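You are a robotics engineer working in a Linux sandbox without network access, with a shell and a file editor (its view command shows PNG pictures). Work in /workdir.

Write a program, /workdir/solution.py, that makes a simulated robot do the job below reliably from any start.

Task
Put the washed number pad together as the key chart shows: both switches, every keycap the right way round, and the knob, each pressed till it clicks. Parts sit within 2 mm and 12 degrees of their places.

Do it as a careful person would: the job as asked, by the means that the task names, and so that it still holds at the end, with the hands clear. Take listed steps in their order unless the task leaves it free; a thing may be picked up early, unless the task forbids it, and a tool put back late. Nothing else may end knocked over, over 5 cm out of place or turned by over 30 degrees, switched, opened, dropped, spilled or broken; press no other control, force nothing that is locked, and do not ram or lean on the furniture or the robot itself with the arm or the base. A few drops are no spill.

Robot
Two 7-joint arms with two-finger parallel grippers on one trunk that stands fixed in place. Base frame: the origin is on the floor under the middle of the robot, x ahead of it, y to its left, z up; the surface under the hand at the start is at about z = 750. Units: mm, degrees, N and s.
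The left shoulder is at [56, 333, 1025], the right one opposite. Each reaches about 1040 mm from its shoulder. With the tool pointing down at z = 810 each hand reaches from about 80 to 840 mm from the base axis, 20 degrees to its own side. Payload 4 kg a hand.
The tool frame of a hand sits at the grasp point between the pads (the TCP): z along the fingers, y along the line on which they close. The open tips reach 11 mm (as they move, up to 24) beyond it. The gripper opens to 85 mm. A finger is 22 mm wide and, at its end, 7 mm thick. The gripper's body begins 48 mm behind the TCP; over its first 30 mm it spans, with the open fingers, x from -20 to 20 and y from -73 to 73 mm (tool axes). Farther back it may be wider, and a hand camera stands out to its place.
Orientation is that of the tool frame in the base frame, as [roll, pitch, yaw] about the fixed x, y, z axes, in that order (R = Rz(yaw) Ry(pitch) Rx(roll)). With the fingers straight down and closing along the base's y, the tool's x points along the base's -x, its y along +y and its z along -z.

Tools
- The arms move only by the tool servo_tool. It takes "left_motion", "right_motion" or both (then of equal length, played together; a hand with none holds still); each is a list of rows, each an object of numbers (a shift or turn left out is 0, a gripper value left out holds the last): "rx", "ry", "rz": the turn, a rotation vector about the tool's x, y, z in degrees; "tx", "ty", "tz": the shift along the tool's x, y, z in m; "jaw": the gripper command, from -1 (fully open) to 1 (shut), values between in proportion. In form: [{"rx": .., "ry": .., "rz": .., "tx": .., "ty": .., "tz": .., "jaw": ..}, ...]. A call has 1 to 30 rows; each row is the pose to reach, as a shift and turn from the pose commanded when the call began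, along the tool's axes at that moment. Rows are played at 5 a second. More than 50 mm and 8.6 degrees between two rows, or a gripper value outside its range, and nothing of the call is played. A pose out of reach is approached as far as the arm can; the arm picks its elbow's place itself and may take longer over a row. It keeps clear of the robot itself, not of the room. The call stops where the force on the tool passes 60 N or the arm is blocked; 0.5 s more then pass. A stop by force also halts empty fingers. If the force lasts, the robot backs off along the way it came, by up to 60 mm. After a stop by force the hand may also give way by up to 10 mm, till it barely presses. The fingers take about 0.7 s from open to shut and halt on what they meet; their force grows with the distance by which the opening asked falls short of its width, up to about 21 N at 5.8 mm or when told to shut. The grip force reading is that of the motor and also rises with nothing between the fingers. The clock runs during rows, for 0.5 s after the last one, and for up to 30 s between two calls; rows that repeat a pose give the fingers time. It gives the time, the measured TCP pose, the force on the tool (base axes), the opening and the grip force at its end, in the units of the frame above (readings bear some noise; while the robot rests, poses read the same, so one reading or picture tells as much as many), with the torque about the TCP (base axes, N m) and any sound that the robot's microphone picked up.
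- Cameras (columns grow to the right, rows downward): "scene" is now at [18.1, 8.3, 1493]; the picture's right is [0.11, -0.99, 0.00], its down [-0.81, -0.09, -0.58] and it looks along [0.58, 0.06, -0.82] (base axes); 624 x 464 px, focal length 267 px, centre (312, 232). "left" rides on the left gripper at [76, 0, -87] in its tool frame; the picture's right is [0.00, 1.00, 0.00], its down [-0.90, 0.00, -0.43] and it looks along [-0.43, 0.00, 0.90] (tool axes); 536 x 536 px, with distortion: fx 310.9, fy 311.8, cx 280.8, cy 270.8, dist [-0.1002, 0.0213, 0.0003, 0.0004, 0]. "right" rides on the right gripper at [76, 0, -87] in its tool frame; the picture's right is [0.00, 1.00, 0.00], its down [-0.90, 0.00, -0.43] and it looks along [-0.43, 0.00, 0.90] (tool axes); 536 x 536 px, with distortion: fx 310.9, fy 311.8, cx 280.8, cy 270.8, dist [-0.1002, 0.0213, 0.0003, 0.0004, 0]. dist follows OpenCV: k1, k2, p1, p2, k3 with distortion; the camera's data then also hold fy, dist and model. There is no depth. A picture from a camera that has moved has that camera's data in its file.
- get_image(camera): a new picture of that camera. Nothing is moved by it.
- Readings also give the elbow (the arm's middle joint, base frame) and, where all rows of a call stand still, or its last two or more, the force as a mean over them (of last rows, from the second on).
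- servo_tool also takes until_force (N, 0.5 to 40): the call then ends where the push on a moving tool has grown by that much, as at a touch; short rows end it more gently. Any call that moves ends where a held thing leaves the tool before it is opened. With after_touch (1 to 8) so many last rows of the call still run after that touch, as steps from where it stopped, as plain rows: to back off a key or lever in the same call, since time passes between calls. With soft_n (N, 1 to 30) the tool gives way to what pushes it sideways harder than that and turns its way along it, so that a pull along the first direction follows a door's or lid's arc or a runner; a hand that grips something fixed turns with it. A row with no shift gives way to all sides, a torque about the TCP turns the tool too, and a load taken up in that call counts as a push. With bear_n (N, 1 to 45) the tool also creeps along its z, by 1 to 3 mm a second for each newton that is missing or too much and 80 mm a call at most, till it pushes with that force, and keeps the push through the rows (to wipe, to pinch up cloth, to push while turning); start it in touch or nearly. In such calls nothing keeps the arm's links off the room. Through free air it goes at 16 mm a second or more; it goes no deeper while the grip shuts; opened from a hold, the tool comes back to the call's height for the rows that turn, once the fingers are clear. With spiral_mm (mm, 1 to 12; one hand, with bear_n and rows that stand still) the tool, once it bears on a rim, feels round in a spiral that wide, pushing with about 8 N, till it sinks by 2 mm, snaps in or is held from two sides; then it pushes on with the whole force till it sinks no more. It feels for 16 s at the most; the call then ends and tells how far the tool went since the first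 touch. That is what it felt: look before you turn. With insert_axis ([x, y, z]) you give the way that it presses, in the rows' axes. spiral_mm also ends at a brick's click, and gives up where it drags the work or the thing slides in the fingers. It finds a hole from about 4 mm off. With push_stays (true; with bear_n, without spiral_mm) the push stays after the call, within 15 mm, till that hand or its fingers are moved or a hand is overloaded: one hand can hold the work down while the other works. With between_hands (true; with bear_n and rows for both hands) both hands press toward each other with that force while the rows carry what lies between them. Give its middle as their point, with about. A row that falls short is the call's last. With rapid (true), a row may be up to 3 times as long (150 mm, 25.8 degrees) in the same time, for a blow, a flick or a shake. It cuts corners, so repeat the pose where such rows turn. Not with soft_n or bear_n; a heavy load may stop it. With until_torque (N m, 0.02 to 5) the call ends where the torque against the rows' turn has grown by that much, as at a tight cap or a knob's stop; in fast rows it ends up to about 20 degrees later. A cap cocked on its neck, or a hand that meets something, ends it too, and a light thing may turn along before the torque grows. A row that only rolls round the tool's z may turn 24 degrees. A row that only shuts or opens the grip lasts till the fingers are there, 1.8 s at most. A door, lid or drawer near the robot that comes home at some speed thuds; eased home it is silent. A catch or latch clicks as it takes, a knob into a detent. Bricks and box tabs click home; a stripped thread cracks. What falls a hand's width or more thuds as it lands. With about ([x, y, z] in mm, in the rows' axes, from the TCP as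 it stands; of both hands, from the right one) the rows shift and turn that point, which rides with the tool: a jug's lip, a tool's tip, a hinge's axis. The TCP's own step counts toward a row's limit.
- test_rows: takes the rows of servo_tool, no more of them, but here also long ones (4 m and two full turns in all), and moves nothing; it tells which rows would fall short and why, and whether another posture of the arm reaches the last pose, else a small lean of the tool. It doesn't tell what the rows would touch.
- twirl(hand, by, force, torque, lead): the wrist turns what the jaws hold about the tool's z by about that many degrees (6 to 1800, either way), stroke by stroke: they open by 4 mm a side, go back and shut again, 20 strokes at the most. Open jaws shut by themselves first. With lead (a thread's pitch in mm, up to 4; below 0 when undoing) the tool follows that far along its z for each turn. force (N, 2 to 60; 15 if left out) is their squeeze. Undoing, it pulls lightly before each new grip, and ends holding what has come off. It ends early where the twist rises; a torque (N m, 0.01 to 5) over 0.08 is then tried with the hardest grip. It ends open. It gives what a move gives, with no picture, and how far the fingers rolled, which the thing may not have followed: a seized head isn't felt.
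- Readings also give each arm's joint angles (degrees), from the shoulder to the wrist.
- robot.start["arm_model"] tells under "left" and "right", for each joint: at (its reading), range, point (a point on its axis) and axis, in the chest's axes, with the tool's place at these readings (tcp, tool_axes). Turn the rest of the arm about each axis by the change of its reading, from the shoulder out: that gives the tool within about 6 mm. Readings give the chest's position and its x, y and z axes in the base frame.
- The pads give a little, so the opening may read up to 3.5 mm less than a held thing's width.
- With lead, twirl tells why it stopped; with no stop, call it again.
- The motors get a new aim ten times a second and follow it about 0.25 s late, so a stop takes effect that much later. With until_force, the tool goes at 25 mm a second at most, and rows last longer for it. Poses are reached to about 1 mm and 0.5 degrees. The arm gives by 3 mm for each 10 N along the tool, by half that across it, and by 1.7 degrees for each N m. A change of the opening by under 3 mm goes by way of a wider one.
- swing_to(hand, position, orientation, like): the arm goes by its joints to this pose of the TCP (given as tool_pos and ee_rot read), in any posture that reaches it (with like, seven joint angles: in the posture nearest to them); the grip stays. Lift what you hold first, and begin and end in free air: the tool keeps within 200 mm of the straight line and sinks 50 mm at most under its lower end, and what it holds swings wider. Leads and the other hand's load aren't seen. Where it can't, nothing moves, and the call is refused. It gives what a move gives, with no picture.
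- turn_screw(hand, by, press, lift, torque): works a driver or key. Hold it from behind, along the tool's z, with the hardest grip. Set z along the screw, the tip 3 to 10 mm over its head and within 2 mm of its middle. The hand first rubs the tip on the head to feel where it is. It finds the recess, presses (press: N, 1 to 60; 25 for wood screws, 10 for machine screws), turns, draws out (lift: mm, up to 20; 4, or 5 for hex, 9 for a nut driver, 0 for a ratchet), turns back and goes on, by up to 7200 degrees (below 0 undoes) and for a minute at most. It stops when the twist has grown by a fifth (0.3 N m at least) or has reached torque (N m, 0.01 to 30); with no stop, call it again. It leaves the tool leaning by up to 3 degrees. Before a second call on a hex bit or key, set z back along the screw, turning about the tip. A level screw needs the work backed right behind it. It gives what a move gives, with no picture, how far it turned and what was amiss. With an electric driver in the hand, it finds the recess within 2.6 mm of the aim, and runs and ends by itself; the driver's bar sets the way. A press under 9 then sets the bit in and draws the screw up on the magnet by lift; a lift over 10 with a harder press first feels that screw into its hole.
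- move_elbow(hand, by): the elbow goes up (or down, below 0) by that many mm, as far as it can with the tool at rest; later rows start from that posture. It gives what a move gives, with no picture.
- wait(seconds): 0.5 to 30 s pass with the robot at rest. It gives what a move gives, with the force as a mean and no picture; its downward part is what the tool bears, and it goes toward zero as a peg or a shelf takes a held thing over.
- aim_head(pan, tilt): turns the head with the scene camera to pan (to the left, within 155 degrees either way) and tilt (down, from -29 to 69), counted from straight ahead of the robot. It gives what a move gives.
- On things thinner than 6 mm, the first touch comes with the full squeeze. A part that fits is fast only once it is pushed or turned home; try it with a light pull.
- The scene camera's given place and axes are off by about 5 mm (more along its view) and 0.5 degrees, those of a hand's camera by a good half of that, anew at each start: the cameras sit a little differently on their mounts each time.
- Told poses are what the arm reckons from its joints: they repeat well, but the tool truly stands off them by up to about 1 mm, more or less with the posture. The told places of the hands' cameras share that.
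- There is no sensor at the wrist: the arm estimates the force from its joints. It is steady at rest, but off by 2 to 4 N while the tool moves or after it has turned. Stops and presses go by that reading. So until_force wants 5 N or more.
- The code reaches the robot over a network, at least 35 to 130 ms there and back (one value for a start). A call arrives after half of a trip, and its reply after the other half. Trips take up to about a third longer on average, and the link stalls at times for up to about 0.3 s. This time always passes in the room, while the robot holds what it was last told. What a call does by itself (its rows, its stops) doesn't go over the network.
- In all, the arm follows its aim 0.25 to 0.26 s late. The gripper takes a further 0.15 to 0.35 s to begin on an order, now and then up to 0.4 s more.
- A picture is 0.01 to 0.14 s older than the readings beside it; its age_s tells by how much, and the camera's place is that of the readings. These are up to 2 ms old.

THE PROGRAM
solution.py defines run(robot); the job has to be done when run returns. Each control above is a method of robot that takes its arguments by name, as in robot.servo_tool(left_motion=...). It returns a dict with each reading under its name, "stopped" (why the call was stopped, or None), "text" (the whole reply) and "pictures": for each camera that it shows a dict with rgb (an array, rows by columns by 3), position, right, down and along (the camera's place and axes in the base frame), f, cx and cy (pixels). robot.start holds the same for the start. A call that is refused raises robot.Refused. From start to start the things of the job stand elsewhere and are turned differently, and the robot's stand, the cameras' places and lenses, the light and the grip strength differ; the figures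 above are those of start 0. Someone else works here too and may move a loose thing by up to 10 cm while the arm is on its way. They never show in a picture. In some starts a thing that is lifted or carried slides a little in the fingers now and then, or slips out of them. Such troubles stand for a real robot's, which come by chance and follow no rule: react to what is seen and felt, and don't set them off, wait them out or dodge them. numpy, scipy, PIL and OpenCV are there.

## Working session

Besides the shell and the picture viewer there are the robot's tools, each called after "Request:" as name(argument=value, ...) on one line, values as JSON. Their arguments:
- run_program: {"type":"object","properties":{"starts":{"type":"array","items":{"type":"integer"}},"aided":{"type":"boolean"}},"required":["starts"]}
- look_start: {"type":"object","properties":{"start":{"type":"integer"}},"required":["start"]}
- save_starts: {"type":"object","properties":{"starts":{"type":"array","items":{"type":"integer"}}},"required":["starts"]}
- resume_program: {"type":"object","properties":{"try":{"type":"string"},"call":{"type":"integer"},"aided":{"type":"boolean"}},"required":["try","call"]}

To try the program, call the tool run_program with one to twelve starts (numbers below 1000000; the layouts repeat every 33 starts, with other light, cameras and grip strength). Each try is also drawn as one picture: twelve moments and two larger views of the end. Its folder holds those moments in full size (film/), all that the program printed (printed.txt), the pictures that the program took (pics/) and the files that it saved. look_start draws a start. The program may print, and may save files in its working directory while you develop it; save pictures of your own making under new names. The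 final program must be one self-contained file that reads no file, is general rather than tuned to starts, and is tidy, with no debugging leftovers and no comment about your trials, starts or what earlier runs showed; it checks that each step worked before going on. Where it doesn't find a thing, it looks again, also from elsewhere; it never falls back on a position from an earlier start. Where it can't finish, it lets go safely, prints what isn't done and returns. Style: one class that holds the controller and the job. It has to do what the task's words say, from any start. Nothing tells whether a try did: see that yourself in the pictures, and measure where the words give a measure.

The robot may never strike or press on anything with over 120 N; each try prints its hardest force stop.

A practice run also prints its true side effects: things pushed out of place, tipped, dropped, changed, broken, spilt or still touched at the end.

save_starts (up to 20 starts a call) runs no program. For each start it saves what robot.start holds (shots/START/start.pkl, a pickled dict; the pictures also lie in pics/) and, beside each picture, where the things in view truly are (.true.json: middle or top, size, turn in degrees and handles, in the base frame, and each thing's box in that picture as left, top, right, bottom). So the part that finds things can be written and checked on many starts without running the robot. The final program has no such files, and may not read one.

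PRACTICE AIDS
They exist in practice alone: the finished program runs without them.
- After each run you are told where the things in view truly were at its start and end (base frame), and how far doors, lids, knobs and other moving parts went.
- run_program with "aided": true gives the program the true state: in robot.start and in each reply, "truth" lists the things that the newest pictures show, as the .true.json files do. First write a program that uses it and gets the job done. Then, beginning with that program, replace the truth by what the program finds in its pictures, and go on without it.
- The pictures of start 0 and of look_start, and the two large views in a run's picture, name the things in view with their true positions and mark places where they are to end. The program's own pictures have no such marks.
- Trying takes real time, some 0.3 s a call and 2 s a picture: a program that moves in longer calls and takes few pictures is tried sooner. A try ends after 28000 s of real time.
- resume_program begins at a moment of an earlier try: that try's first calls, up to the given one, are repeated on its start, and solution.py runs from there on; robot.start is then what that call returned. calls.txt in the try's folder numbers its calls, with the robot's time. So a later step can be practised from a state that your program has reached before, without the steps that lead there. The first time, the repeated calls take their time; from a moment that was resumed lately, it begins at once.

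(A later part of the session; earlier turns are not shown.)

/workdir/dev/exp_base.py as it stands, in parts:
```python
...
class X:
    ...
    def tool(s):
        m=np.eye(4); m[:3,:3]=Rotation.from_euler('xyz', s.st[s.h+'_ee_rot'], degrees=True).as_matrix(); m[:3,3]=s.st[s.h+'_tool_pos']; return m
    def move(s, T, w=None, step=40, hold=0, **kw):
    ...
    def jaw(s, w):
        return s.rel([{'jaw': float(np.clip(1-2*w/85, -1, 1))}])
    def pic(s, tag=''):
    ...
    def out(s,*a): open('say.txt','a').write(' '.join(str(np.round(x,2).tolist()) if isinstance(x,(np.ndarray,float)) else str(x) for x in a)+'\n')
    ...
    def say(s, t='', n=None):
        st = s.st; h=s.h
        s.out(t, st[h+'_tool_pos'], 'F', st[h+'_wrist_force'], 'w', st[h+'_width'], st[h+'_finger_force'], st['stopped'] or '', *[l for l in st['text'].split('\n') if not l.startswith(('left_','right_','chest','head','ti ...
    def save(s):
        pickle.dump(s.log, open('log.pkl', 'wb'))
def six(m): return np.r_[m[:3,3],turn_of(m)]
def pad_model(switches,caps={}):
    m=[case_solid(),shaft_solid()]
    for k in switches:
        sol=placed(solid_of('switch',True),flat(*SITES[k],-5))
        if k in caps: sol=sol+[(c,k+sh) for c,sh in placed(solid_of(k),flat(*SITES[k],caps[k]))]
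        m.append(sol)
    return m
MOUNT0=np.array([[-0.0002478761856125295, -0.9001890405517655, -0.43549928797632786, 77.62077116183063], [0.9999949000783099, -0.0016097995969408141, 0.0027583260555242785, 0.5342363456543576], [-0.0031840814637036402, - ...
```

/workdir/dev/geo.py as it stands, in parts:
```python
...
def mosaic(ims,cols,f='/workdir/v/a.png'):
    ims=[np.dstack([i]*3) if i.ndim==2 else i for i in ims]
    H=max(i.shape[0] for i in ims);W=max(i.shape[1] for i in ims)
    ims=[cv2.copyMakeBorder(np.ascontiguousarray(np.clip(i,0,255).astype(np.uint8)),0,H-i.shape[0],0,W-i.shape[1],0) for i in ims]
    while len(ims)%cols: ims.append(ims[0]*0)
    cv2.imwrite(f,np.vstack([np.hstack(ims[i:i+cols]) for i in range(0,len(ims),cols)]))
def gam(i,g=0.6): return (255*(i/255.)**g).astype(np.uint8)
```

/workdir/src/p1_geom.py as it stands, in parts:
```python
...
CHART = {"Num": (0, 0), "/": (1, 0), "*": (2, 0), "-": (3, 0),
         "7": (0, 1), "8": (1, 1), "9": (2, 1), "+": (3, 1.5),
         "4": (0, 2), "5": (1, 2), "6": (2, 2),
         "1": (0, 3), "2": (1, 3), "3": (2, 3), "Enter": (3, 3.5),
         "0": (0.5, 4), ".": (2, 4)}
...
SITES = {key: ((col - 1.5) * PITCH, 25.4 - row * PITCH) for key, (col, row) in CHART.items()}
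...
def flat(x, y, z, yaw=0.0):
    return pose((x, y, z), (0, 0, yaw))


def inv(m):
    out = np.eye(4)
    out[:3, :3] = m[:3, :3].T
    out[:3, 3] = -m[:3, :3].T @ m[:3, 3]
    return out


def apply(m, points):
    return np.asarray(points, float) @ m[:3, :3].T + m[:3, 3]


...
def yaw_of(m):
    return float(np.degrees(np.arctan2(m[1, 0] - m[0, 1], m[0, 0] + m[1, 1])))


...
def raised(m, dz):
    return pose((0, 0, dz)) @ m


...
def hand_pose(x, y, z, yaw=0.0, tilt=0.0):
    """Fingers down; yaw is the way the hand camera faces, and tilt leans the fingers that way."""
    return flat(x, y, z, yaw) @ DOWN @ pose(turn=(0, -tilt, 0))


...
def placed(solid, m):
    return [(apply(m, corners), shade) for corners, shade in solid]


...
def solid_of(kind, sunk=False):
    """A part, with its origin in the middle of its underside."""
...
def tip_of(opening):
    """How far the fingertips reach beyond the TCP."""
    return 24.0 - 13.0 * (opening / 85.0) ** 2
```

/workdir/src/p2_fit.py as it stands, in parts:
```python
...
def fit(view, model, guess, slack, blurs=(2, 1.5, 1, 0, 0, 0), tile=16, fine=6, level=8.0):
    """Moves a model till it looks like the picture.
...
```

```bash
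cd /workdir; cat runs/007*/say.txt | cut -c1-220
```

```text
w [530.6, 224.8, 767.3] F [-3.5, -0.3, 1.2] w 85.1 0.0  
touch [531.4, 224.9, 761.1] F [0.7, -0.1, 2.2] w 85.1 0.2 stopped in row 7 (left hand): the force on the tool changed by as much as was asked; the commanded pose now lies on the row's line, as far along as the tool got s
 more [531.4, 224.8, 760.9] F [3.3, -0.3, 3.6] w 85.1 0.2  
 more [531.4, 224.8, 760.9] F [1.8, 0.2, 7.8] w 85.5 0.0  
w [530.3, 223.6, 778.0] F [1.0, 0.3, 0.3] w 30.0 0.1  
touch [530.6, 224.0, 773.8] F [-1.2, 0.3, 1.0] w 30.0 0.1 stopped in row 6 (left hand): the force on the tool changed by as much as was asked; the commanded pose now lies on the row's line, as far along as the tool got s
 more [530.6, 224.0, 773.7] F [-0.7, 0.5, 3.0] w 30.0 0.1  
 more [530.8, 224.0, 773.7] F [-2.9, 0.8, 7.6] w 30.3 0.5  
w [529.7, 225.2, 779.2] F [-0.7, -0.3, -0.7] w 15.9 0.1  
touch [530.3, 225.7, 774.5] F [0.6, 1.6, 1.0] w 15.9 0.0 stopped in row 6 (left hand): the force on the tool changed by as much as was asked; the commanded pose now lies on the row's line, as far along as the tool got st
 more [530.6, 225.6, 774.4] F [-0.7, 2.6, 4.3] w 15.5 0.1  
 more [530.7, 225.6, 774.4] F [-1.8, 1.2, 8.8] w 15.9 0.5  
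w [529.4, 224.4, 779.5] F [1.7, 0.9, 1.5] w 0.0 16.7  
touch [529.6, 224.9, 774.1] F [-0.1, -0.5, 0.1] w 0.0 16.9 stopped in row 7 (left hand): the force on the tool changed by as much as was asked; the commanded pose now lies on the row's line, as far along as the tool got 
 more [529.8, 224.9, 774.0] F [-1.0, -0.2, 3.3] w 0.0 17.3  
 more [529.8, 224.9, 774.0] F [-2.4, 0.7, 7.8] w 0.0 16.9  
fit [596.15, 181.55, 750.5, 0.0, -0.0, -79.62] 0.06
at [595.6, 181.3, 778.7] F [1.1, -0.7, -1.5] w 34.0 0.0  
shut [595.8, 181.6, 778.8] F [0.9, -0.1, -0.8] w 16.3 20.6  [([596.0, 182.0, 756.0], -79.0, 2)]
up [596.4, 181.4, 819.1] F [1.4, 0.5, -0.4] w 16.3 21.4  [([596.0, 182.0, 796.0], -80.0, 1)]
held [0.34, 1.01, -0.05, 0.94, -2.21, -1.19] 0.33
pad [585.67, 45.35, 766.22, -0.06, 0.12, -87.21] 0.14
rel [0.15, 0.1, 16.69, -0.16, -0.27, -0.19]
rel [0.18, -0.41, 12.19, -0.17, 0.23, -0.2]
[ 0.1 -0.1 11.1] [612.0, 17.0, 805.8] F [1.7, -0.6, -0.7] w 16.3 20.4  [([611.0, 18.0, 783.0], -86.0, 1)]
[ 0.1 -0.1  9.8] [612.0, 17.0, 804.5] F [2.0, -0.5, -0.6] w 16.3 21.1  [([611.0, 18.0, 781.0], -86.0, 1)]
[0.  0.1 9. ] [612.1, 17.1, 803.7] F [1.8, 0.5, -1.0] w 16.3 21.1  [([612.0, 18.0, 780.0], -86.0, 1)]
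[0.1 0.  8. ] [612.1, 17.0, 802.7] F [2.1, 0.6, -0.9] w 16.3 20.7  [([612.0, 18.0, 779.0], -86.0, 1)]
[0.3 0.1 7.5] [612.2, 16.9, 802.2] F [2.4, 0.4, 0.0] w 16.3 20.9  [([612.0, 18.0, 779.0], -86.0, 1)]
[0.3 0.2 7.1] [612.3, 16.9, 801.8] F [2.3, 0.4, 1.3] w 16.3 21.0  [([612.0, 18.0, 779.0], -86.0, 1)]
[0.4 0.4 7. ] [612.5, 16.8, 801.7] F [2.5, 0.5, 2.7] w 16.3 21.1  [([612.0, 18.0, 779.0], -86.0, 1)]
[0.3 0.6 6.9] [612.6, 16.9, 801.6] F [2.6, 0.2, 3.5] w 16.3 20.9  [([612.0, 18.0, 779.0], -86.0, 1)]
[0.4 0.8 6.9] [612.8, 16.8, 801.6] F [1.8, 1.0, 4.9] w 16.3 20.9  [([612.0, 18.0, 779.0], -86.0, 1)]
[0.4 0.7 6.9] [612.6, 16.9, 801.6] F [2.9, 0.6, 6.0] w 16.3 20.9  [([612.0, 18.0, 779.0], -86.0, 1)]
[0.2 0.8 6.8] [612.6, 17.1, 801.5] F [2.3, 0.7, 7.6] w 16.3 20.8  [([612.0, 18.0, 778.0], -86.0, 1)]
[0.2 0.7 6. ] [612.5, 17.0, 800.7] F [0.2, 1.8, 7.8] w 16.3 20.5  heard: snap [([612.0, 18.0, 778.0], -86.0, 1)]
[0.3 0.7 6. ] [612.5, 17.0, 800.7] F [-1.0, 1.1, 8.9] w 16.3 21.5  [([612.0, 18.0, 778.0], -86.0, 1)]
[0.3 0.7 6. ] [612.5, 17.0, 800.7] F [-1.5, 1.3, 10.7] w 16.3 21.0  [([612.0, 18.0, 778.0], -86.0, 1)]
[0.2 0.6 6. ] [612.4, 17.1, 800.7] F [0.4, 1.3, 12.2] w 16.3 20.1  [([612.0, 18.0, 778.0], -86.0, 1)]
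[0.3 0.7 6. ] [612.5, 17.0, 800.7] F [-2.1, 2.2, 13.8] w 16.3 20.1  [([612.0, 18.0, 778.0], -86.0, 1)]
[0.3 0.7 6. ] [612.5, 17.0, 800.7] F [-0.4, 2.2, 15.2] w 16.3 21.4  [([612.0, 18.0, 778.0], -86.0, 1)]
[0.3 0.8 6. ] [612.5, 17.0, 800.7] F [-0.6, 2.4, 16.3] w 16.3 20.8  [([612.0, 18.0, 778.0], -86.0, 1)]
[0.3 0.8 6. ] [612.5, 17.0, 800.7] F [-1.1, 2.9, 18.1] w 16.3 20.8  [([612.0, 18.0, 778.0], -86.0, 1)]
[0.3 0.8 6. ] [612.5, 17.0, 800.7] F [-1.6, 3.2, 19.3] w 16.3 21.1  [([612.0, 18.0, 778.0], -86.0, 1)]
[0.3 0.8 6. ] [612.5, 17.0, 800.7] F [-2.0, 3.2, 20.6] w 16.3 20.8  [([612.0, 18.0, 778.0], -86.0, 1)]
[0.3 0.8 5.9] [612.5, 17.0, 800.6] F [-2.5, 3.6, 22.2] w 16.3 21.0  [([612.0, 18.0, 778.0], -86.0, 1)]
back [612.5, 17.0, 800.7] F [1.2, 0.2, 9.6] w 16.3 21.1  [([612.0, 18.0, 778.0], -86.0, 1)]
open [612.4, 17.1, 800.5] F [0.6, 0.1, -0.9] w 23.7 0.0  [([612.0, 18.0, 778.0], -86.0, 0)]
up [611.7, 15.7, 823.2] F [1.6, 0.7, -1.8] w 23.7 0.0  [([612.0, 18.0, 778.0], -86.0, 0)]
seat [-0.12, 0.04, 6.35, -0.81, 0.79, 0.91] 0.1
fit [420.24, 195.3, 750.5, 0.0, -0.0, -82.31] 0.06
at [420.5, 194.6, 781.3] F [1.8, 0.2, -1.2] w 34.4 0.0  
shut [420.7, 194.6, 781.5] F [1.3, 0.6, -1.6] w 15.5 20.6  [([420.0, 195.0, 755.0], -82.0, 2)]
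up [420.4, 196.1, 821.3] F [1.8, 0.1, -1.8] w 15.5 20.4  [([420.0, 196.0, 795.0], -82.0, 2)]
held [-0.76, 2.3, 0.14, 20.82, 2.45, -0.64] 1.18
pad [585.77, 45.51, 765.93, 0.53, 0.0, -87.24] 0.14
rel [-0.62, 0.83, 17.43, -0.12, -0.2, -0.01]
rel [-0.76, 0.09, 12.23, -0.12, 0.27, 0.01]
[-0.6  0.1 11.2] [580.2, 74.6, 806.5] F [0.0, 0.0, -2.9] w 15.5 20.7  [([571.0, 73.0, 782.0], -85.0, 21)]
[-0.6  0.5 10.5] [580.6, 74.7, 805.8] F [0.9, -0.4, -2.1] w 15.5 21.4  [([571.0, 73.0, 781.0], -85.0, 21)]
[-0.7  0.3 10.4] [580.3, 74.8, 805.7] F [2.8, 0.4, 0.0] w 15.5 21.0  [([571.0, 73.0, 781.0], -85.0, 21)]
[-0.1  0.6  9.9] [580.6, 74.2, 805.2] F [4.4, 1.1, 0.1] w 15.5 20.4  [([571.0, 73.0, 781.0], -85.0, 21)]
[-0.5  1.   8.6] [580.9, 74.6, 803.9] F [5.5, 1.1, -0.7] w 15.5 20.9  [([572.0, 73.0, 779.0], -85.0, 21)]
[-1.   0.3  7.8] [580.2, 75.1, 803.1] F [5.6, 1.0, 0.1] w 15.5 20.5  [([571.0, 73.0, 779.0], -85.0, 21)]
[-0.8  0.5  7.7] [580.4, 74.9, 803.0] F [4.7, 2.5, 1.4] w 15.5 20.3  [([571.0, 73.0, 779.0], -85.0, 21)]
[-1.1  0.3  7.6] [580.2, 75.2, 802.9] F [6.5, 0.2, 2.8] w 15.5 20.3  [([571.0, 74.0, 778.0], -85.0, 21)]
[-1.   0.4  7.5] [580.3, 75.0, 802.8] F [6.3, 1.2, 5.1] w 15.5 20.2  [([571.0, 73.0, 778.0], -85.0, 21)]
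[-0.7  0.5  7.5] [580.4, 74.8, 802.8] F [5.5, 1.6, 6.6] w 15.5 20.7  [([571.0, 73.0, 778.0], -85.0, 21)]
[-0.9  0.4  7.4] [580.1, 75.0, 802.8] F [6.2, 1.8, 7.7] w 15.5 20.8  [([571.0, 73.0, 778.0], -85.0, 20)]
[-0.8  0.5  7.3] [580.2, 74.9, 802.7] F [6.3, 1.8, 9.3] w 15.5 20.8  [([571.0, 73.0, 778.0], -85.0, 20)]
[-0.8  0.5  7.2] [580.2, 74.9, 802.6] F [6.2, 2.5, 10.7] w 15.5 21.2  [([571.0, 73.0, 778.0], -85.0, 20)]
[-0.9  0.4  7.3] [580.1, 75.0, 802.7] F [7.4, 2.4, 11.3] w 15.5 21.2  [([571.0, 73.0, 778.0], -85.0, 20)]
[-0.9  0.3  7.2] [580.0, 75.0, 802.6] F [7.2, 2.4, 12.6] w 15.5 20.3  [([571.0, 73.0, 778.0], -85.0, 20)]
[-0.7  0.3  7. ] [580.0, 74.8, 802.4] F [6.8, 2.8, 14.2] w 15.5 20.8  [([571.0, 73.0, 778.0], -85.0, 20)]
[-0.7  0.2  7. ] [579.8, 74.8, 802.4] F [7.1, 3.2, 15.3] w 15.5 20.6  [([571.0, 73.0, 778.0], -85.0, 20)]
[-0.9  0.1  6.8] [579.7, 75.0, 802.2] F [7.5, 4.0, 16.5] w 15.5 20.9  [([571.0, 73.0, 778.0], -85.0, 20)]
[-0.8  0.2  6.7] [579.8, 75.0, 802.1] F [7.6, 4.4, 18.3] w 15.5 20.9  [([571.0, 74.0, 778.0], -85.0, 19)]
[-0.6 -0.   6.5] [579.5, 74.8, 801.9] F [8.5, 4.1, 19.8] w 15.5 20.5  [([571.0, 73.0, 778.0], -86.0, 18)]
[-0.6 -0.1  6.5] [579.5, 74.8, 801.9] F [8.6, 4.1, 19.9] w 15.5 21.0  [([571.0, 73.0, 778.0], -86.0, 18)]
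[-0.6 -0.   6.3] [579.5, 74.8, 801.7] F [8.3, 4.2, 21.5] w 15.5 20.1  [([571.0, 73.0, 778.0], -86.0, 18)]
back [579.5, 74.7, 802.1] F [6.0, 1.9, 11.4] w 15.5 20.7  [([571.0, 73.0, 778.0], -86.0, 18)]
open [579.5, 74.8, 802.4] F [0.6, -0.3, -1.1] w 22.9 0.0  [([570.0, 73.0, 779.0], -86.0, 0)]
up [586.2, 75.7, 822.9] F [-0.6, -0.8, -2.3] w 22.9 0.0  [([570.0, 73.0, 779.0], -86.0, 0)]
seat [-0.02, -0.2, 7.47, 5.73, 1.31, 1.34] 0.16
```

```bash
cd /workdir/dev; grep -m1 touch ../runs/007*/say.txt; cat > t10.py <<'E'
from geo import *
import sys,glob
L=pickle.load(open(glob.glob(f'../runs/{sys.argv[1]}*/log.pkl')[0],'rb'))
ims=[]
for i in eval(sys.argv[2]):
    l=L[i]; im=cv2.resize(gam(l['pic']['rgb'][250:400,205:355][::-1,::-1,::-1],.7),None,fx=float(sys.argv[3]),fy=float(sys.argv[3]),interpolation=cv2.INTER_CUBIC); cv2.putText(im,f"{i} {l['tag']}",(3,14),0,0.5,(0,255,255)); ims.append(im)
mosaic(ims,int(sys.argv[4]))
E
python3 t10.py 007 "[2,3,6,7,8,10,11,12]" 2.4 4
```

```text
touch [531.4, 224.9, 761.1] F [0.7, -0.1, 2.2] w 85.1 0.2 stopped in row 7 (left hand): the force on the tool changed by as much as was asked; the commanded pose now lies on the row's line, as far along as the tool got stopped in row 7 (left hand): the force on the tool changed by as much as was asked; the commanded pose now lies on the row's line, as far along as the tool got 
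```

View /workdir/v/a.png

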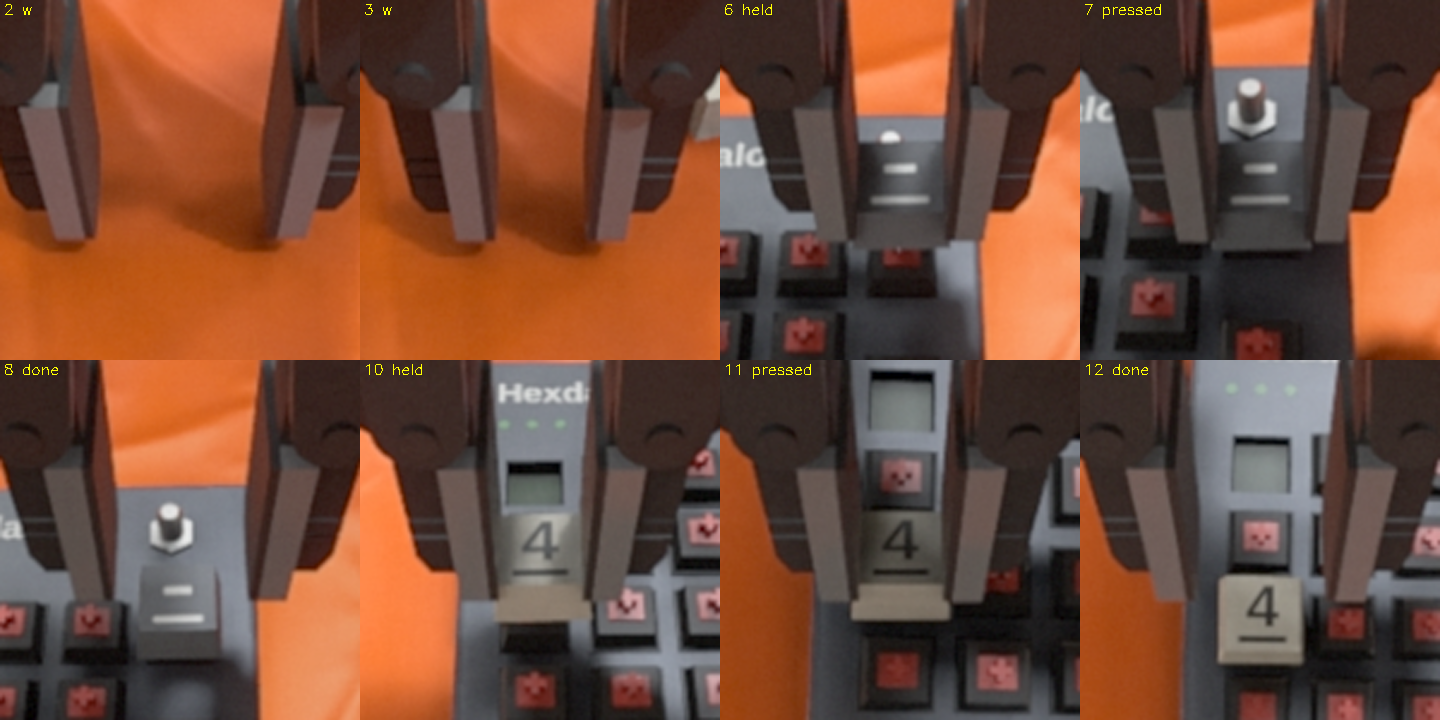

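```bash
cd /workdir; cat > dev/e2.py <<'E'
def run(robot):
    x = X(robot,MOUNT0)
    x.h='right'; x.move(hand_pose(330,-450,1080,-30)); x.h='left'
    tr=robot.start['truth']; pad=np.array(tr[0]['centre'])
    c=[t for t in tr[3:] if t['centre'][1]>pad[1]+60 and np.hypot(t['centre'][0]-56,t['centre'][1]-333)<680][:7]
    for t,depth in zip(c,[3,5,4,7,3,4,5]):
        name=t['name']; yaw=(t['yaw']+90)%90
        G=hand_pose(*t['centre'][:2],750+10.2-depth+24.4,yaw)
        x.move(raised(G,50),w=32,hold=3); x.move(raised(G,6)); x.move(G); o=[]
        def note():
            c,y,tl=x.tr(name)[0]; d=apply(inv(x.tool()),c)
            o.append('(%.0f %.0f %.0f t%d w%.1f)'%(*d,tl,x.st['left_width']))
        x.jaw(0); note()
        x.move(raised(G,40)); note()
        for st in (15,40):
            x.move(hand_pose(pad[0]-110,pad[1]+20,G[2,3]+40,yaw+30),step=st); note()
            x.move(hand_pose(pad[0]-50,pad[1]+250,G[2,3]+40,yaw),step=st); note()
        x.move(raised(G,40)); note()
        x.move(raised(G,1)); x.jaw(30); x.move(raised(G,50))
        x.out(name[:4],depth,*o)
E
cat src/p1_geom.py src/p2_fit.py dev/exp_base.py dev/e2.py > solution.py
```

```text
(no output)
```

Request:
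run_program(starts=[0,2,10,15], aided=true)

```text
start 0: the program ran to its end; ended at 153 s after 92 calls; force stops 0; side effects: none; picture: runs/008_start0/film.png
truly, at the start (base frame, mm): number pad middle [585.0, 46.0, 763.0], turned -87.0 degrees; loose key switch middle [642.0, -42.0, 758.0], turned -72.0 degrees; loose key switch middle [536.0, -85.0, 758.0], turned -88.0 degrees; lock keycap middle [629.0, 229.0, 755.0], turned 150.0 degrees; divide keycap middle [647.0, 169.0, 755.0], turned -57.0 degrees; times keycap middle [436.0, -23.0, 755.0], turned 116.0 degrees; minus keycap middle [596.0, 181.0, 755.0], turned -80.0 degrees; seven keycap middle [420.0, 134.0, 755.0], turned -76.0 degrees; eight keycap middle [496.0, 291.0, 755.0], turned 84.0 degrees; nine keycap middle [486.0, -40.0, 755.0], turned -171.0 degrees; plus keycap middle [430.0, -165.0, 755.0], turned 18.0 degrees; four keycap middle [420.0, 195.0, 755.0], turned -82.0 degrees; five keycap middle [587.0, -58.0, 755.0], turned -79.0 degrees; six keycap middle [458.0, 168.0, 755.0], turned -165.0 degrees; one keycap middle [425.0, -71.0, 755.0], turned 49.0 degrees; two keycap middle [498.0, 167.0, 755.0], turned 53.0 degrees
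truly, at the end (base frame, mm): number pad middle [585.0, 46.0, 763.0], turned -87.0 degrees; loose key switch middle [642.0, -42.0, 758.0], turned -72.0 degrees; loose key switch middle [536.0, -85.0, 758.0], turned -88.0 degrees; lock keycap middle [629.0, 228.0, 755.0], turned 151.0 degrees; divide keycap middle [648.0, 170.0, 755.0], turned -57.0 degrees; times keycap middle [436.0, -23.0, 755.0], turned 116.0 degrees; minus keycap middle [595.0, 181.0, 755.0], turned -80.0 degrees; seven keycap middle [466.0, 288.0, 755.0], turned -68.0 degrees; eight keycap middle [495.0, 291.0, 755.0], turned 84.0 degrees; nine keycap middle [486.0, -40.0, 755.0], turned -171.0 degrees; plus keycap middle [430.0, -165.0, 755.0], turned 18.0 degrees; four keycap middle [420.0, 195.0, 755.0], turned -82.0 degrees; five keycap middle [587.0, -58.0, 755.0], turned -79.0 degrees; six keycap middle [495.0, 218.0, 755.0], turned 105.0 degrees; one keycap middle [425.0, -71.0, 755.0], turned 49.0 degrees; two keycap middle [498.0, 167.0, 755.0], turned 53.0 degrees

start 2: the program ran to its end; ended at 154 s after 92 calls; force stops 0; side effects: none; picture: runs/008_start2/film.png
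truly, at the start (base frame, mm): number pad middle [635.0, -39.0, 763.0], turned -94.0 degrees; loose key switch middle [659.0, -143.0, 758.0], turned 153.0 degrees; loose key switch middle [510.0, -168.0, 758.0], turned -76.0 degrees; lock keycap middle [540.0, 47.0, 755.0], turned -23.0 degrees; divide keycap middle [706.0, 190.0, 755.0], turned -166.0 degrees; times keycap middle [499.0, -117.0, 755.0], turned -102.0 degrees; minus keycap middle [669.0, 68.0, 755.0], turned 171.0 degrees; seven keycap middle [584.0, 148.0, 755.0], turned -64.0 degrees; eight keycap middle [467.0, 76.0, 755.0], turned 35.0 degrees; nine keycap middle [614.0, -143.0, 755.0], turned -154.0 degrees; plus keycap middle [475.0, -237.0, 755.0], turned -112.0 degrees; four keycap middle [544.0, 118.0, 755.0], turned 5.0 degrees; five keycap middle [758.0, -62.0, 755.0], turned -172.0 degrees; six keycap middle [612.0, 72.0, 755.0], turned -91.0 degrees; one keycap middle [565.0, -115.0, 755.0], turned 168.0 degrees; two keycap middle [624.0, 116.0, 755.0], turned 158.0 degrees
truly, at the end (base frame, mm): number pad middle [635.0, -39.0, 763.0], turned -94.0 degrees; loose key switch middle [659.0, -143.0, 758.0], turned 153.0 degrees; loose key switch middle [510.0, -168.0, 758.0], turned -76.0 degrees; lock keycap middle [545.0, 46.0, 755.0], turned -22.0 degrees; divide keycap middle [706.0, 191.0, 755.0], turned -166.0 degrees; times keycap middle [499.0, -117.0, 755.0], turned -102.0 degrees; minus keycap middle [671.0, 69.0, 755.0], turned 171.0 degrees; seven keycap middle [585.0, 149.0, 755.0], turned -64.0 degrees; eight keycap middle [511.0, 120.0, 755.0], turned 32.0 degrees; nine keycap middle [614.0, -143.0, 755.0], turned -154.0 degrees; plus keycap middle [475.0, -237.0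, 755.0], turned -112.0 degrees; four keycap middle [534.0, 28.0, 759.0], turned 31.0 degrees; five keycap middle [758.0, -62.0, 755.0], turned -172.0 degrees; six keycap middle [612.0, 72.0, 755.0], turned -91.0 degrees; one keycap middle [565.0, -115.0, 755.0], turned 168.0 degrees; two keycap middle [624.0, 116.0, 755.0], turned 158.0 degrees

start 10: the program ran to its end; ended at 149 s after 92 calls; force stops 0; side effects: none; picture: runs/008_start10/film.png
truly, at the start (base frame, mm): number pad middle [623.0, -3.0, 763.0], turned -93.0 degrees; loose key switch middle [732.0, -40.0, 758.0], turned -61.0 degrees; loose key switch middle [522.0, -184.0, 758.0], turned -107.0 degrees; lock keycap middle [703.0, 144.0, 755.0], turned 157.0 degrees; divide keycap middle [654.0, 133.0, 755.0], turned -117.0 degrees; times keycap middle [483.0, -101.0, 755.0], turned 42.0 degrees; minus keycap middle [624.0, 75.0, 755.0], turned -179.0 degrees; seven keycap middle [499.0, 93.0, 755.0], turned -56.0 degrees; eight keycap middle [612.0, 196.0, 755.0], turned 11.0 degrees; nine keycap middle [499.0, -49.0, 755.0], turned -178.0 degrees; plus keycap middle [494.0, -250.0, 755.0], turned 51.0 degrees; four keycap middle [542.0, 208.0, 755.0], turned -160.0 degrees; five keycap middle [701.0, -84.0, 755.0], turned -78.0 degrees; six keycap middle [557.0, 139.0, 755.0], turned -112.0 degrees; one keycap middle [613.0, -126.0, 755.0], turned 148.0 degrees; two keycap middle [570.0, 84.0, 755.0], turned -107.0 degrees
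truly, at the end (base frame, mm): number pad middle [623.0, -3.0, 763.0], turned -93.0 degrees; loose key switch middle [732.0, -40.0, 758.0], turned -61.0 degrees; loose key switch middle [522.0, -184.0, 758.0], turned -107.0 degrees; lock keycap middle [703.0, 144.0, 755.0], turned 157.0 degrees; divide keycap middle [653.0, 132.0, 755.0], turned -117.0 degrees; times keycap middle [483.0, -101.0, 755.0], turned 42.0 degrees; minus keycap middle [624.0, 73.0, 755.0], turned -180.0 degrees; seven keycap middle [499.0, 93.0, 755.0], turned -56.0 degrees; eight keycap middle [612.0, 196.0, 755.0], turned 11.0 degrees; nine keycap middle [499.0, -49.0, 755.0], turned -178.0 degrees; plus keycap middle [494.0, -250.0, 755.0], turned 51.0 degrees; four keycap middle [542.0, 208.0, 755.0], turned -160.0 degrees; five keycap middle [701.0, -84.0, 755.0], turned -78.0 degrees; six keycap middle [557.0, 140.0, 755.0], turned -112.0 degrees; one keycap middle [613.0, -126.0, 755.0], turned 148.0 degrees; two keycap middle [570.0, 84.0, 755.0], turned -107.0 degrees

start 15: the program ran to its end; ended at 89 s after 79 calls; force stops 0; side effects: none; picture: runs/008_start15/film.png
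truly, at the start (base frame, mm): number pad middle [600.0, 38.0, 763.0], turned -93.0 degrees; loose key switch middle [728.0, 9.0, 758.0], turned -74.0 degrees; loose key switch middle [615.0, -91.0, 758.0], turned -117.0 degrees; lock keycap middle [769.0, 196.0, 755.0], turned -179.0 degrees; divide keycap middle [557.0, 257.0, 755.0], turned 66.0 degrees; times keycap middle [486.0, -45.0, 755.0], turned -148.0 degrees; minus keycap middle [653.0, 161.0, 755.0], turned 150.0 degrees; seven keycap middle [487.0, 126.0, 755.0], turned -80.0 degrees; eight keycap middle [480.0, 213.0, 755.0], turned -12.0 degrees; nine keycap middle [484.0, -2.0, 755.0], turned 173.0 degrees; plus keycap middle [503.0, -167.0, 755.0], turned -109.0 degrees; four keycap middle [583.0, 118.0, 755.0], turned -122.0 degrees; five keycap middle [684.0, -57.0, 755.0], turned -33.0 degrees; six keycap middle [713.0, 77.0, 755.0], turned -69.0 degrees; one keycap middle [586.0, -50.0, 755.0], turned 179.0 degrees; two keycap middle [603.0, 176.0, 755.0], turned -65.0 degrees
truly, at the end (base frame, mm): number pad middle [600.0, 38.0, 763.0], turned -93.0 degrees; loose key switch middle [728.0, 9.0, 758.0], turned -74.0 degrees; lock keycap middle [769.0, 196.0, 755.0], turned -179.0 degrees; divide keycap middle [557.0, 257.0, 755.0], turned 66.0 degrees; times keycap middle [486.0, -45.0, 755.0], turned -148.0 degrees; minus keycap middle [653.0, 161.0, 755.0], turned 150.0 degrees; seven keycap middle [487.0, 125.0, 755.0], turned -80.0 degrees; eight keycap middle [480.0, 213.0, 755.0], turned -12.0 degrees; nine keycap middle [484.0, -2.0, 755.0], turned 173.0 degrees; plus keycap middle [503.0, -167.0, 755.0], turned -109.0 degrees; four keycap middle [583.0, 118.0, 755.0], turned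 -122.0 degrees; five keycap middle [684.0, -57.0, 755.0], turned -33.0 degrees; six keycap middle [713.0, 77.0, 755.0], turned -69.0 degrees; two keycap middle [603.0, 176.0, 755.0], turned -65.0 degrees; three keycap middle [619.0, 294.0, 755.0], turned -143.0 degrees; enter keycap middle [478.0, -224.0, 755.0], turned -152.0 degrees
```

```bash
cd /workdir; for r in runs/00[89]* runs/01*; do echo $r; cat $r/say.txt | cut -c1-220; done
```

```text
runs/008_start0
lock 3 (1 0 26 t2 w15.5) (1 1 26 t2 w15.5) (1 1 25 t2 w15.5) (1 1 25 t2 w15.5) (1 1 26 t2 w15.5) (1 1 26 t2 w15.5) (1 0 27 t2 w15.5)
divi 5 (-1 -0 23 t2 w16.3) (-1 1 23 t2 w16.3) (-1 1 23 t2 w16.3) (-1 -0 23 t2 w16.3) (-1 1 22 t2 w16.3) (-1 0 23 t2 w16.3) (-1 1 23 t2 w16.3)
minu 4 (0 0 26 t1 w15.5) (1 -0 25 t1 w15.5) (0 1 25 t1 w15.5) (0 0 25 t1 w15.5) (1 0 26 t1 w15.5) (1 -0 25 t1 w15.5) (1 -0 26 t2 w15.5)
seve 7 (-0 1 23 t2 w16.6) (-0 0 22 t1 w16.6) (0 1 22 t2 w16.6) (0 1 26 t9 w15.9) (0 0 26 t9 w15.9) (1 0 25 t9 w15.9) (-85 77 63 t0 w0.0)
eigh 3 (1 0 27 t2 w15.5) (0 0 27 t1 w15.5) (-0 1 26 t1 w15.5) (-0 0 27 t2 w15.5) (-0 1 26 t2 w15.5) (0 1 26 t2 w15.5) (-0 0 26 t2 w15.5)
four 4 (0 0 26 t1 w15.5) (1 0 25 t1 w15.5) (0 0 26 t1 w15.5) (0 -0 25 t1 w15.5) (1 0 26 t1 w15.5) (0 1 26 t2 w15.5) (0 0 26 t1 w15.5)
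six  5 (0 1 26 t1 w15.5) (0 -0 25 t0 w15.5) (1 1 25 t0 w15.5) (-5 32 66 t180 w0.0) (-124 94 64 t180 w0.0) (60 -66 65 t180 w0.0) (-49 39 66 t180 w0.0)
runs/008_start10
lock 3 (0 -0 28 t0 w0.0) (1 1 59 t0 w0.0) (-93 -141 64 t0 w0.0) (43 -160 67 t0 w0.0) (-89 -189 65 t0 w0.0) (44 -160 67 t0 w0.0) (1 -0 67 t0 w0.0)
divi 5 (1 0 25 t1 w15.7) (1 -1 25 t1 w15.7) (1 -0 25 t1 w15.7) (1 0 25 t1 w15.7) (1 1 25 t1 w15.7) (0 0 25 t1 w15.7) (1 0 25 t1 w15.7)
minu 4 (-0 -0 25 t1 w15.7) (-0 -0 26 t1 w15.7) (-0 -0 25 t1 w15.7) (-1 -0 25 t1 w15.7) (0 -0 25 t2 w15.7) (0 -1 25 t2 w15.7) (-0 -1 26 t1 w15.7)
seve 7 (-0 -1 21 t2 w16.8) (0 -0 21 t2 w16.8) (-0 0 21 t2 w16.8) (-0 -0 22 t2 w16.3) (-0 0 22 t1 w16.3) (0 -0 22 t2 w16.3) (-0 -1 22 t1 w16.3)
eigh 3 (-1 -1 28 t0 w0.0) (1 -0 59 t0 w0.0) (-161 72 66 t0 w0.0) (-28 -57 65 t0 w0.0) (-168 64 67 t0 w0.0) (-29 -57 66 t0 w0.0) (-0 0 66 t0 w0.0)
four 4 (1 -0 26 t1 w15.7) (-0 -0 26 t1 w15.7) (1 -0 26 t1 w15.7) (1 -0 26 t1 w15.7) (1 -0 26 t1 w15.7) (0 -0 26 t0 w15.7) (0 -1 26 t1 w15.7)
six  5 (-0 -0 26 t2 w15.7) (-0 -0 26 t2 w15.7) (-0 1 26 t2 w15.7) (-0 -0 26 t2 w15.7) (-0 0 25 t1 w15.7) (-0 0 25 t2 w15.7) (-1 0 26 t1 w15.7)
runs/008_start15
divi 3 (8 -23 122 t0 w0.0) (7 -23 121 t0 w0.0) (6 -23 121 t0 w0.0) (6 -23 120 t0 w0.0) (5 -23 120 t0 w0.0) (4 -24 119 t0 w0.0) (3 -24 119 t0 w0.0)
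minu 5 (5 -158 114 t0 w0.0) (4 -157 114 t0 w0.0) (4 -157 113 t0 w0.0) (3 -158 112 t0 w0.0) (4 -158 113 t0 w0.0) (4 -158 111 t0 w0.0) (3 -157 111 t0 w0.0)
seve 4 (-0 -0 25 t1 w15.5) (-0 -0 25 t1 w15.5) (0 -1 25 t1 w15.5) (0 -0 26 t1 w15.5) (0 -0 25 t2 w15.5) (0 -0 25 t1 w15.5) (0 0 25 t1 w15.5)
eigh 7 (-29 43 74 t0 w0.0) (-29 43 74 t0 w0.0) (-29 43 74 t0 w0.0) (-28 41 74 t0 w0.0) (-28 42 74 t0 w0.0) (-27 40 74 t0 w0.0) (-27 41 74 t0 w0.0)
four 3 (-49 -98 74 t0 w0.0) (-49 -98 74 t0 w0.0) (-49 -98 74 t0 w0.0) (-40 -103 74 t0 w0.0) (-41 -103 74 t0 w0.0) (-35 -107 74 t0 w0.0) (-35 -106 74 t0 w0.0)
two  4 (0 -0 26 t2 w15.5) (1 -1 26 t1 w15.5) (1 0 25 t1 w15.5) (0 -0 26 t2 w15.5) (0 0 26 t2 w15.5) (0 -1 26 t2 w15.5) (-0 -0 26 t1 w15.5)
runs/008_start2
lock 3 (0 -3 28 t0 w0.0) (0 -2 55 t0 w0.0) (-62 -27 66 t0 w0.0) (168 -27 68 t0 w0.0) (-62 -25 66 t0 w0.0) (168 -25 67 t0 w0.0) (-0 -3 66 t0 w0.0)
divi 5 (0 1 24 t1 w16.0) (0 1 24 t1 w16.0) (0 -1 24 t1 w16.0) (0 1 24 t1 w16.0) (1 1 24 t1 w16.0) (1 0 24 t1 w16.0) (1 0 24 t1 w16.0)
minu 4 (0 0 26 t1 w15.7) (-0 -0 26 t0 w15.7) (0 -0 26 t1 w15.7) (0 -0 26 t1 w15.7) (-0 0 26 t1 w15.7) (-1 -0 26 t0 w15.7) (-1 -1 26 t1 w15.7)
seve 7 (-1 0 22 t2 w16.3) (-0 0 22 t2 w16.3) (-1 -0 22 t2 w16.3) (-1 1 22 t2 w16.3) (-0 -0 22 t2 w16.3) (-1 1 22 t2 w16.3) (-1 -0 22 t2 w16.3)
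eigh 3 (-61 10 26 t0 w0.0) (-62 11 67 t0 w0.0) (-120 71 66 t0 w0.0) (113 -32 67 t0 w0.0) (-120 72 67 t0 w0.0) (112 -30 66 t0 w0.0) (-62 10 66 t0 w0.0)
four 4 (-0 -0 26 t0 w15.7) (-0 0 26 t0 w15.7) (0 0 26 t0 w15.7) (13 -7 61 t36 w0.0) (-36 33 62 t36 w0.0) (67 -177 62 t36 w0.0) (18 -88 61 t36 w0.0)
six  5 (1 -1 25 t2 w16.0) (0 -0 24 t1 w16.0) (-0 -0 25 t1 w16.0) (1 -0 25 t1 w16.0) (1 -0 24 t1 w16.0) (0 -1 24 t1 w16.0) (0 0 25 t1 w16.0)
runs/01*cat: 'runs/01*/say.txt': No such file or directory
```

```bash
cd /workdir; python3 - <<'E'
s=open('src/p1_geom.py').read()
s=s.replace("return 24.0 - 13.0 * (opening / 85.0) ** 2","return np.sqrt(57.15 ** 2 - (opening / 2 - 5.8) ** 2) - 32.75")
open('src/p1_geom.py','w').write(s)
E
cat > dev/e3.py <<'E'
def run(robot):
    x = X(robot,MOUNT0)
    x.h='right'; x.move(hand_pose(330,-450,1080,-30)); x.h='left'
    sw=[k for k in CHART if k not in('Num','Enter')]; caps={}
    PAD=flat(585.7,45.5,766.3,-87.3)
    def pick(key,P,yaw,z):
        x.move(hand_pose(*P[:2,3],825,yaw),w=32,hold=3)
        f=fit(x.pic('hover'),[solid_of(key)],P,(5,5,0,0,0,10*(key!='knob'))); P=f.pose
        G=hand_pose(*P[:2,3],750+z+24.4,yaw)
        x.move(raised(G,8)); x.move(raised(G,3)); x.move(G)
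        x.jaw(0); x.say('shut'); held=inv(x.tool())@P; held[1,3]=0
        x.move(raised(G,40)); return held
    def over(key,site,held,z=20):
        nonlocal PAD
        x.move(PAD@flat(*SITES[site],z)@inv(held),step=25); v=x.pic('held')
        f=fit(v,[solid_of(key)],x.tool()@held,(2,2,.2,1,1,1)); x.out('held',six(inv(x.tool()@held)@f.pose),f.misfit,x.st['left_width']); held=inv(x.tool())@f.pose
        m=pad_model(sw,caps); m.append([(c,'skip') for c,_ in placed(solid_of(key),inv(PAD)@f.pose)])
        f=fit(v,m,PAD,(3,3,2,0,0,2),tile=24,fine=3,level=3); PAD=f.pose; x.out('pad',six(PAD),f.misfit)
        return held,PAD@flat(*SITES[site],0)
    def push(S,held,name,n=14):
        for k in range(n):
            x.rel([dict(tz=.002)]*3); x.say(str(six(inv(S)@x.tool()@held)[:3].round(1)),name)
            if x.st['left_wrist_force'][2]>35 or 'heard' in x.st['text']: break
    x.move(hand_pose(560,100,850,0))
    for key,site,P,yaw,z,z0,name in [('switch','Num',flat(536.3,-85.3,750.4,-88),2,5,1,'loose'),('knob','knob',flat(519,342.2,750.4,-87),3,4,11,'zz')]:
        held=pick(key,P,yaw,z); held,S=over(key,site,held)
        for z in (z0+7,z0+3,z0): x.move(raised(S,z)@inv(held))
        push(S,held,name,22); x.pic('in')
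        x.jaw(22); x.say('open',name); x.move(raised(S,35)@inv(held)); v=x.pic('done')
        f=fit(v,[solid_of(key,True)],raised(S,-5 if key=='switch' else 2),(.2,.2,4,0,0,1)); x.out('seat',six(inv(S)@f.pose),f.misfit)
    sw.append('Num')
    for key,name,P,site,H,dr in [('-','minus',flat(596,181,750.4,-80),'/',16,(1,0)),('4','four',flat(420,195,750.4,-82),'4',16,(0,1)),('7','seven',flat(420,134,750.4,-76),'6',13,(-1,0)),('/','divide',flat(647,169,750.4,-57),'.',10,(-.7,-.7)),('6','six',flat(458,168,750.4,-75),'0',16,(.7,-.7))]:
        held=pick(key,P,yaw_of(P)+90,1); held,S=over(key,site,held)
        for off in (0,.7,1.2,1.7,2.2,2.8,3.5):
            O=S@flat(dr[0]*off,dr[1]*off,0)
            for z in (H+3,H): x.move(raised(O,z)@inv(held))
            rel=six(inv(S)@x.tool()@held).round(1); w=x.st['left_width']
            x.jaw(24); t=x.tr(name)[0]; x.out(name,H,off,rel,w,'->',apply(inv(S),t[0]).round(1),t[1:])
            if t[2]>4 or t[0][2]>780: x.pic('bad'); break
            G=S@hand_pose(0,0,11+24.4,90)
            x.move(G); x.jaw(0); held=inv(x.tool())@raised(S,7.3); held[1,3]=0
            x.move(raised(G,14))
        x.jaw(24); x.move(S@hand_pose(0,0,55,90)); x.jaw(0); x.move(S@hand_pose(0,0,47,90))
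        x.rel([dict(tz=.002*i) for i in range(1,14)]); x.say('press',name)
        x.move(S@hand_pose(0,0,65,90)); x.say('up',name)
    x.save()
E
cat src/p1_geom.py src/p2_fit.py dev/exp_base.py dev/e3.py > solution.py
```

```text
(no output)
```

Request:
run_program(starts=[0], aided=true)

```text
start 0: the program ran to its end; ended at 272 s after 253 calls; force stops 0; side effects: none; picture: runs/009_start0/film.png
truly, at the start (base frame, mm): number pad middle [585.0, 46.0, 763.0], turned -87.0 degrees; loose key switch middle [642.0, -42.0, 758.0], turned -72.0 degrees; loose key switch middle [536.0, -85.0, 758.0], turned -88.0 degrees; lock keycap middle [629.0, 229.0, 755.0], turned 150.0 degrees; divide keycap middle [647.0, 169.0, 755.0], turned -57.0 degrees; times keycap middle [436.0, -23.0, 755.0], turned 116.0 degrees; minus keycap middle [596.0, 181.0, 755.0], turned -80.0 degrees; seven keycap middle [420.0, 134.0, 755.0], turned -76.0 degrees; eight keycap middle [496.0, 291.0, 755.0], turned 84.0 degrees; nine keycap middle [486.0, -40.0, 755.0], turned -171.0 degrees; plus keycap middle [430.0, -165.0, 755.0], turned 18.0 degrees; four keycap middle [420.0, 195.0, 755.0], turned -82.0 degrees; five keycap middle [587.0, -58.0, 755.0], turned -79.0 degrees; six keycap middle [458.0, 168.0, 755.0], turned -165.0 degrees; one keycap middle [425.0, -71.0, 755.0], turned 49.0 degrees; two keycap middle [498.0, 167.0, 755.0], turned 53.0 degrees
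truly, at the end (base frame, mm): number pad middle [585.0, 42.0, 763.0], turned -87.0 degrees; loose key switch middle [609.0, 72.0, 769.0], turned -87.0 degrees; lock keycap middle [629.0, 229.0, 755.0], turned 150.0 degrees; divide keycap middle [535.0, 30.0, 777.0], turned -92.0 degrees; times keycap middle [436.0, -23.0, 755.0], turned 116.0 degrees; minus keycap middle [615.0, 46.0, 777.0], turned -88.0 degrees; seven keycap middle [574.0, 39.0, 777.0], turned -87.0 degrees; eight keycap middle [496.0, 291.0, 755.0], turned 84.0 degrees; nine keycap middle [486.0, -40.0, 755.0], turned -171.0 degrees; plus keycap middle [430.0, -165.0, 755.0], turned 18.0 degrees; four keycap middle [565.0, 109.0, 758.0], turned 159.0 degrees; five keycap middle [587.0, -58.0, 755.0], turned -79.0 degrees; six keycap middle [534.0, 58.0, 777.0], turned -180.0 degrees; one keycap middle [425.0, -71.0, 755.0], turned 49.0 degrees; two keycap middle [498.0, 167.0, 755.0], turned 53.0 degrees; three keycap middle [567.0, 253.0, 755.0], turned -165.0 degrees
```

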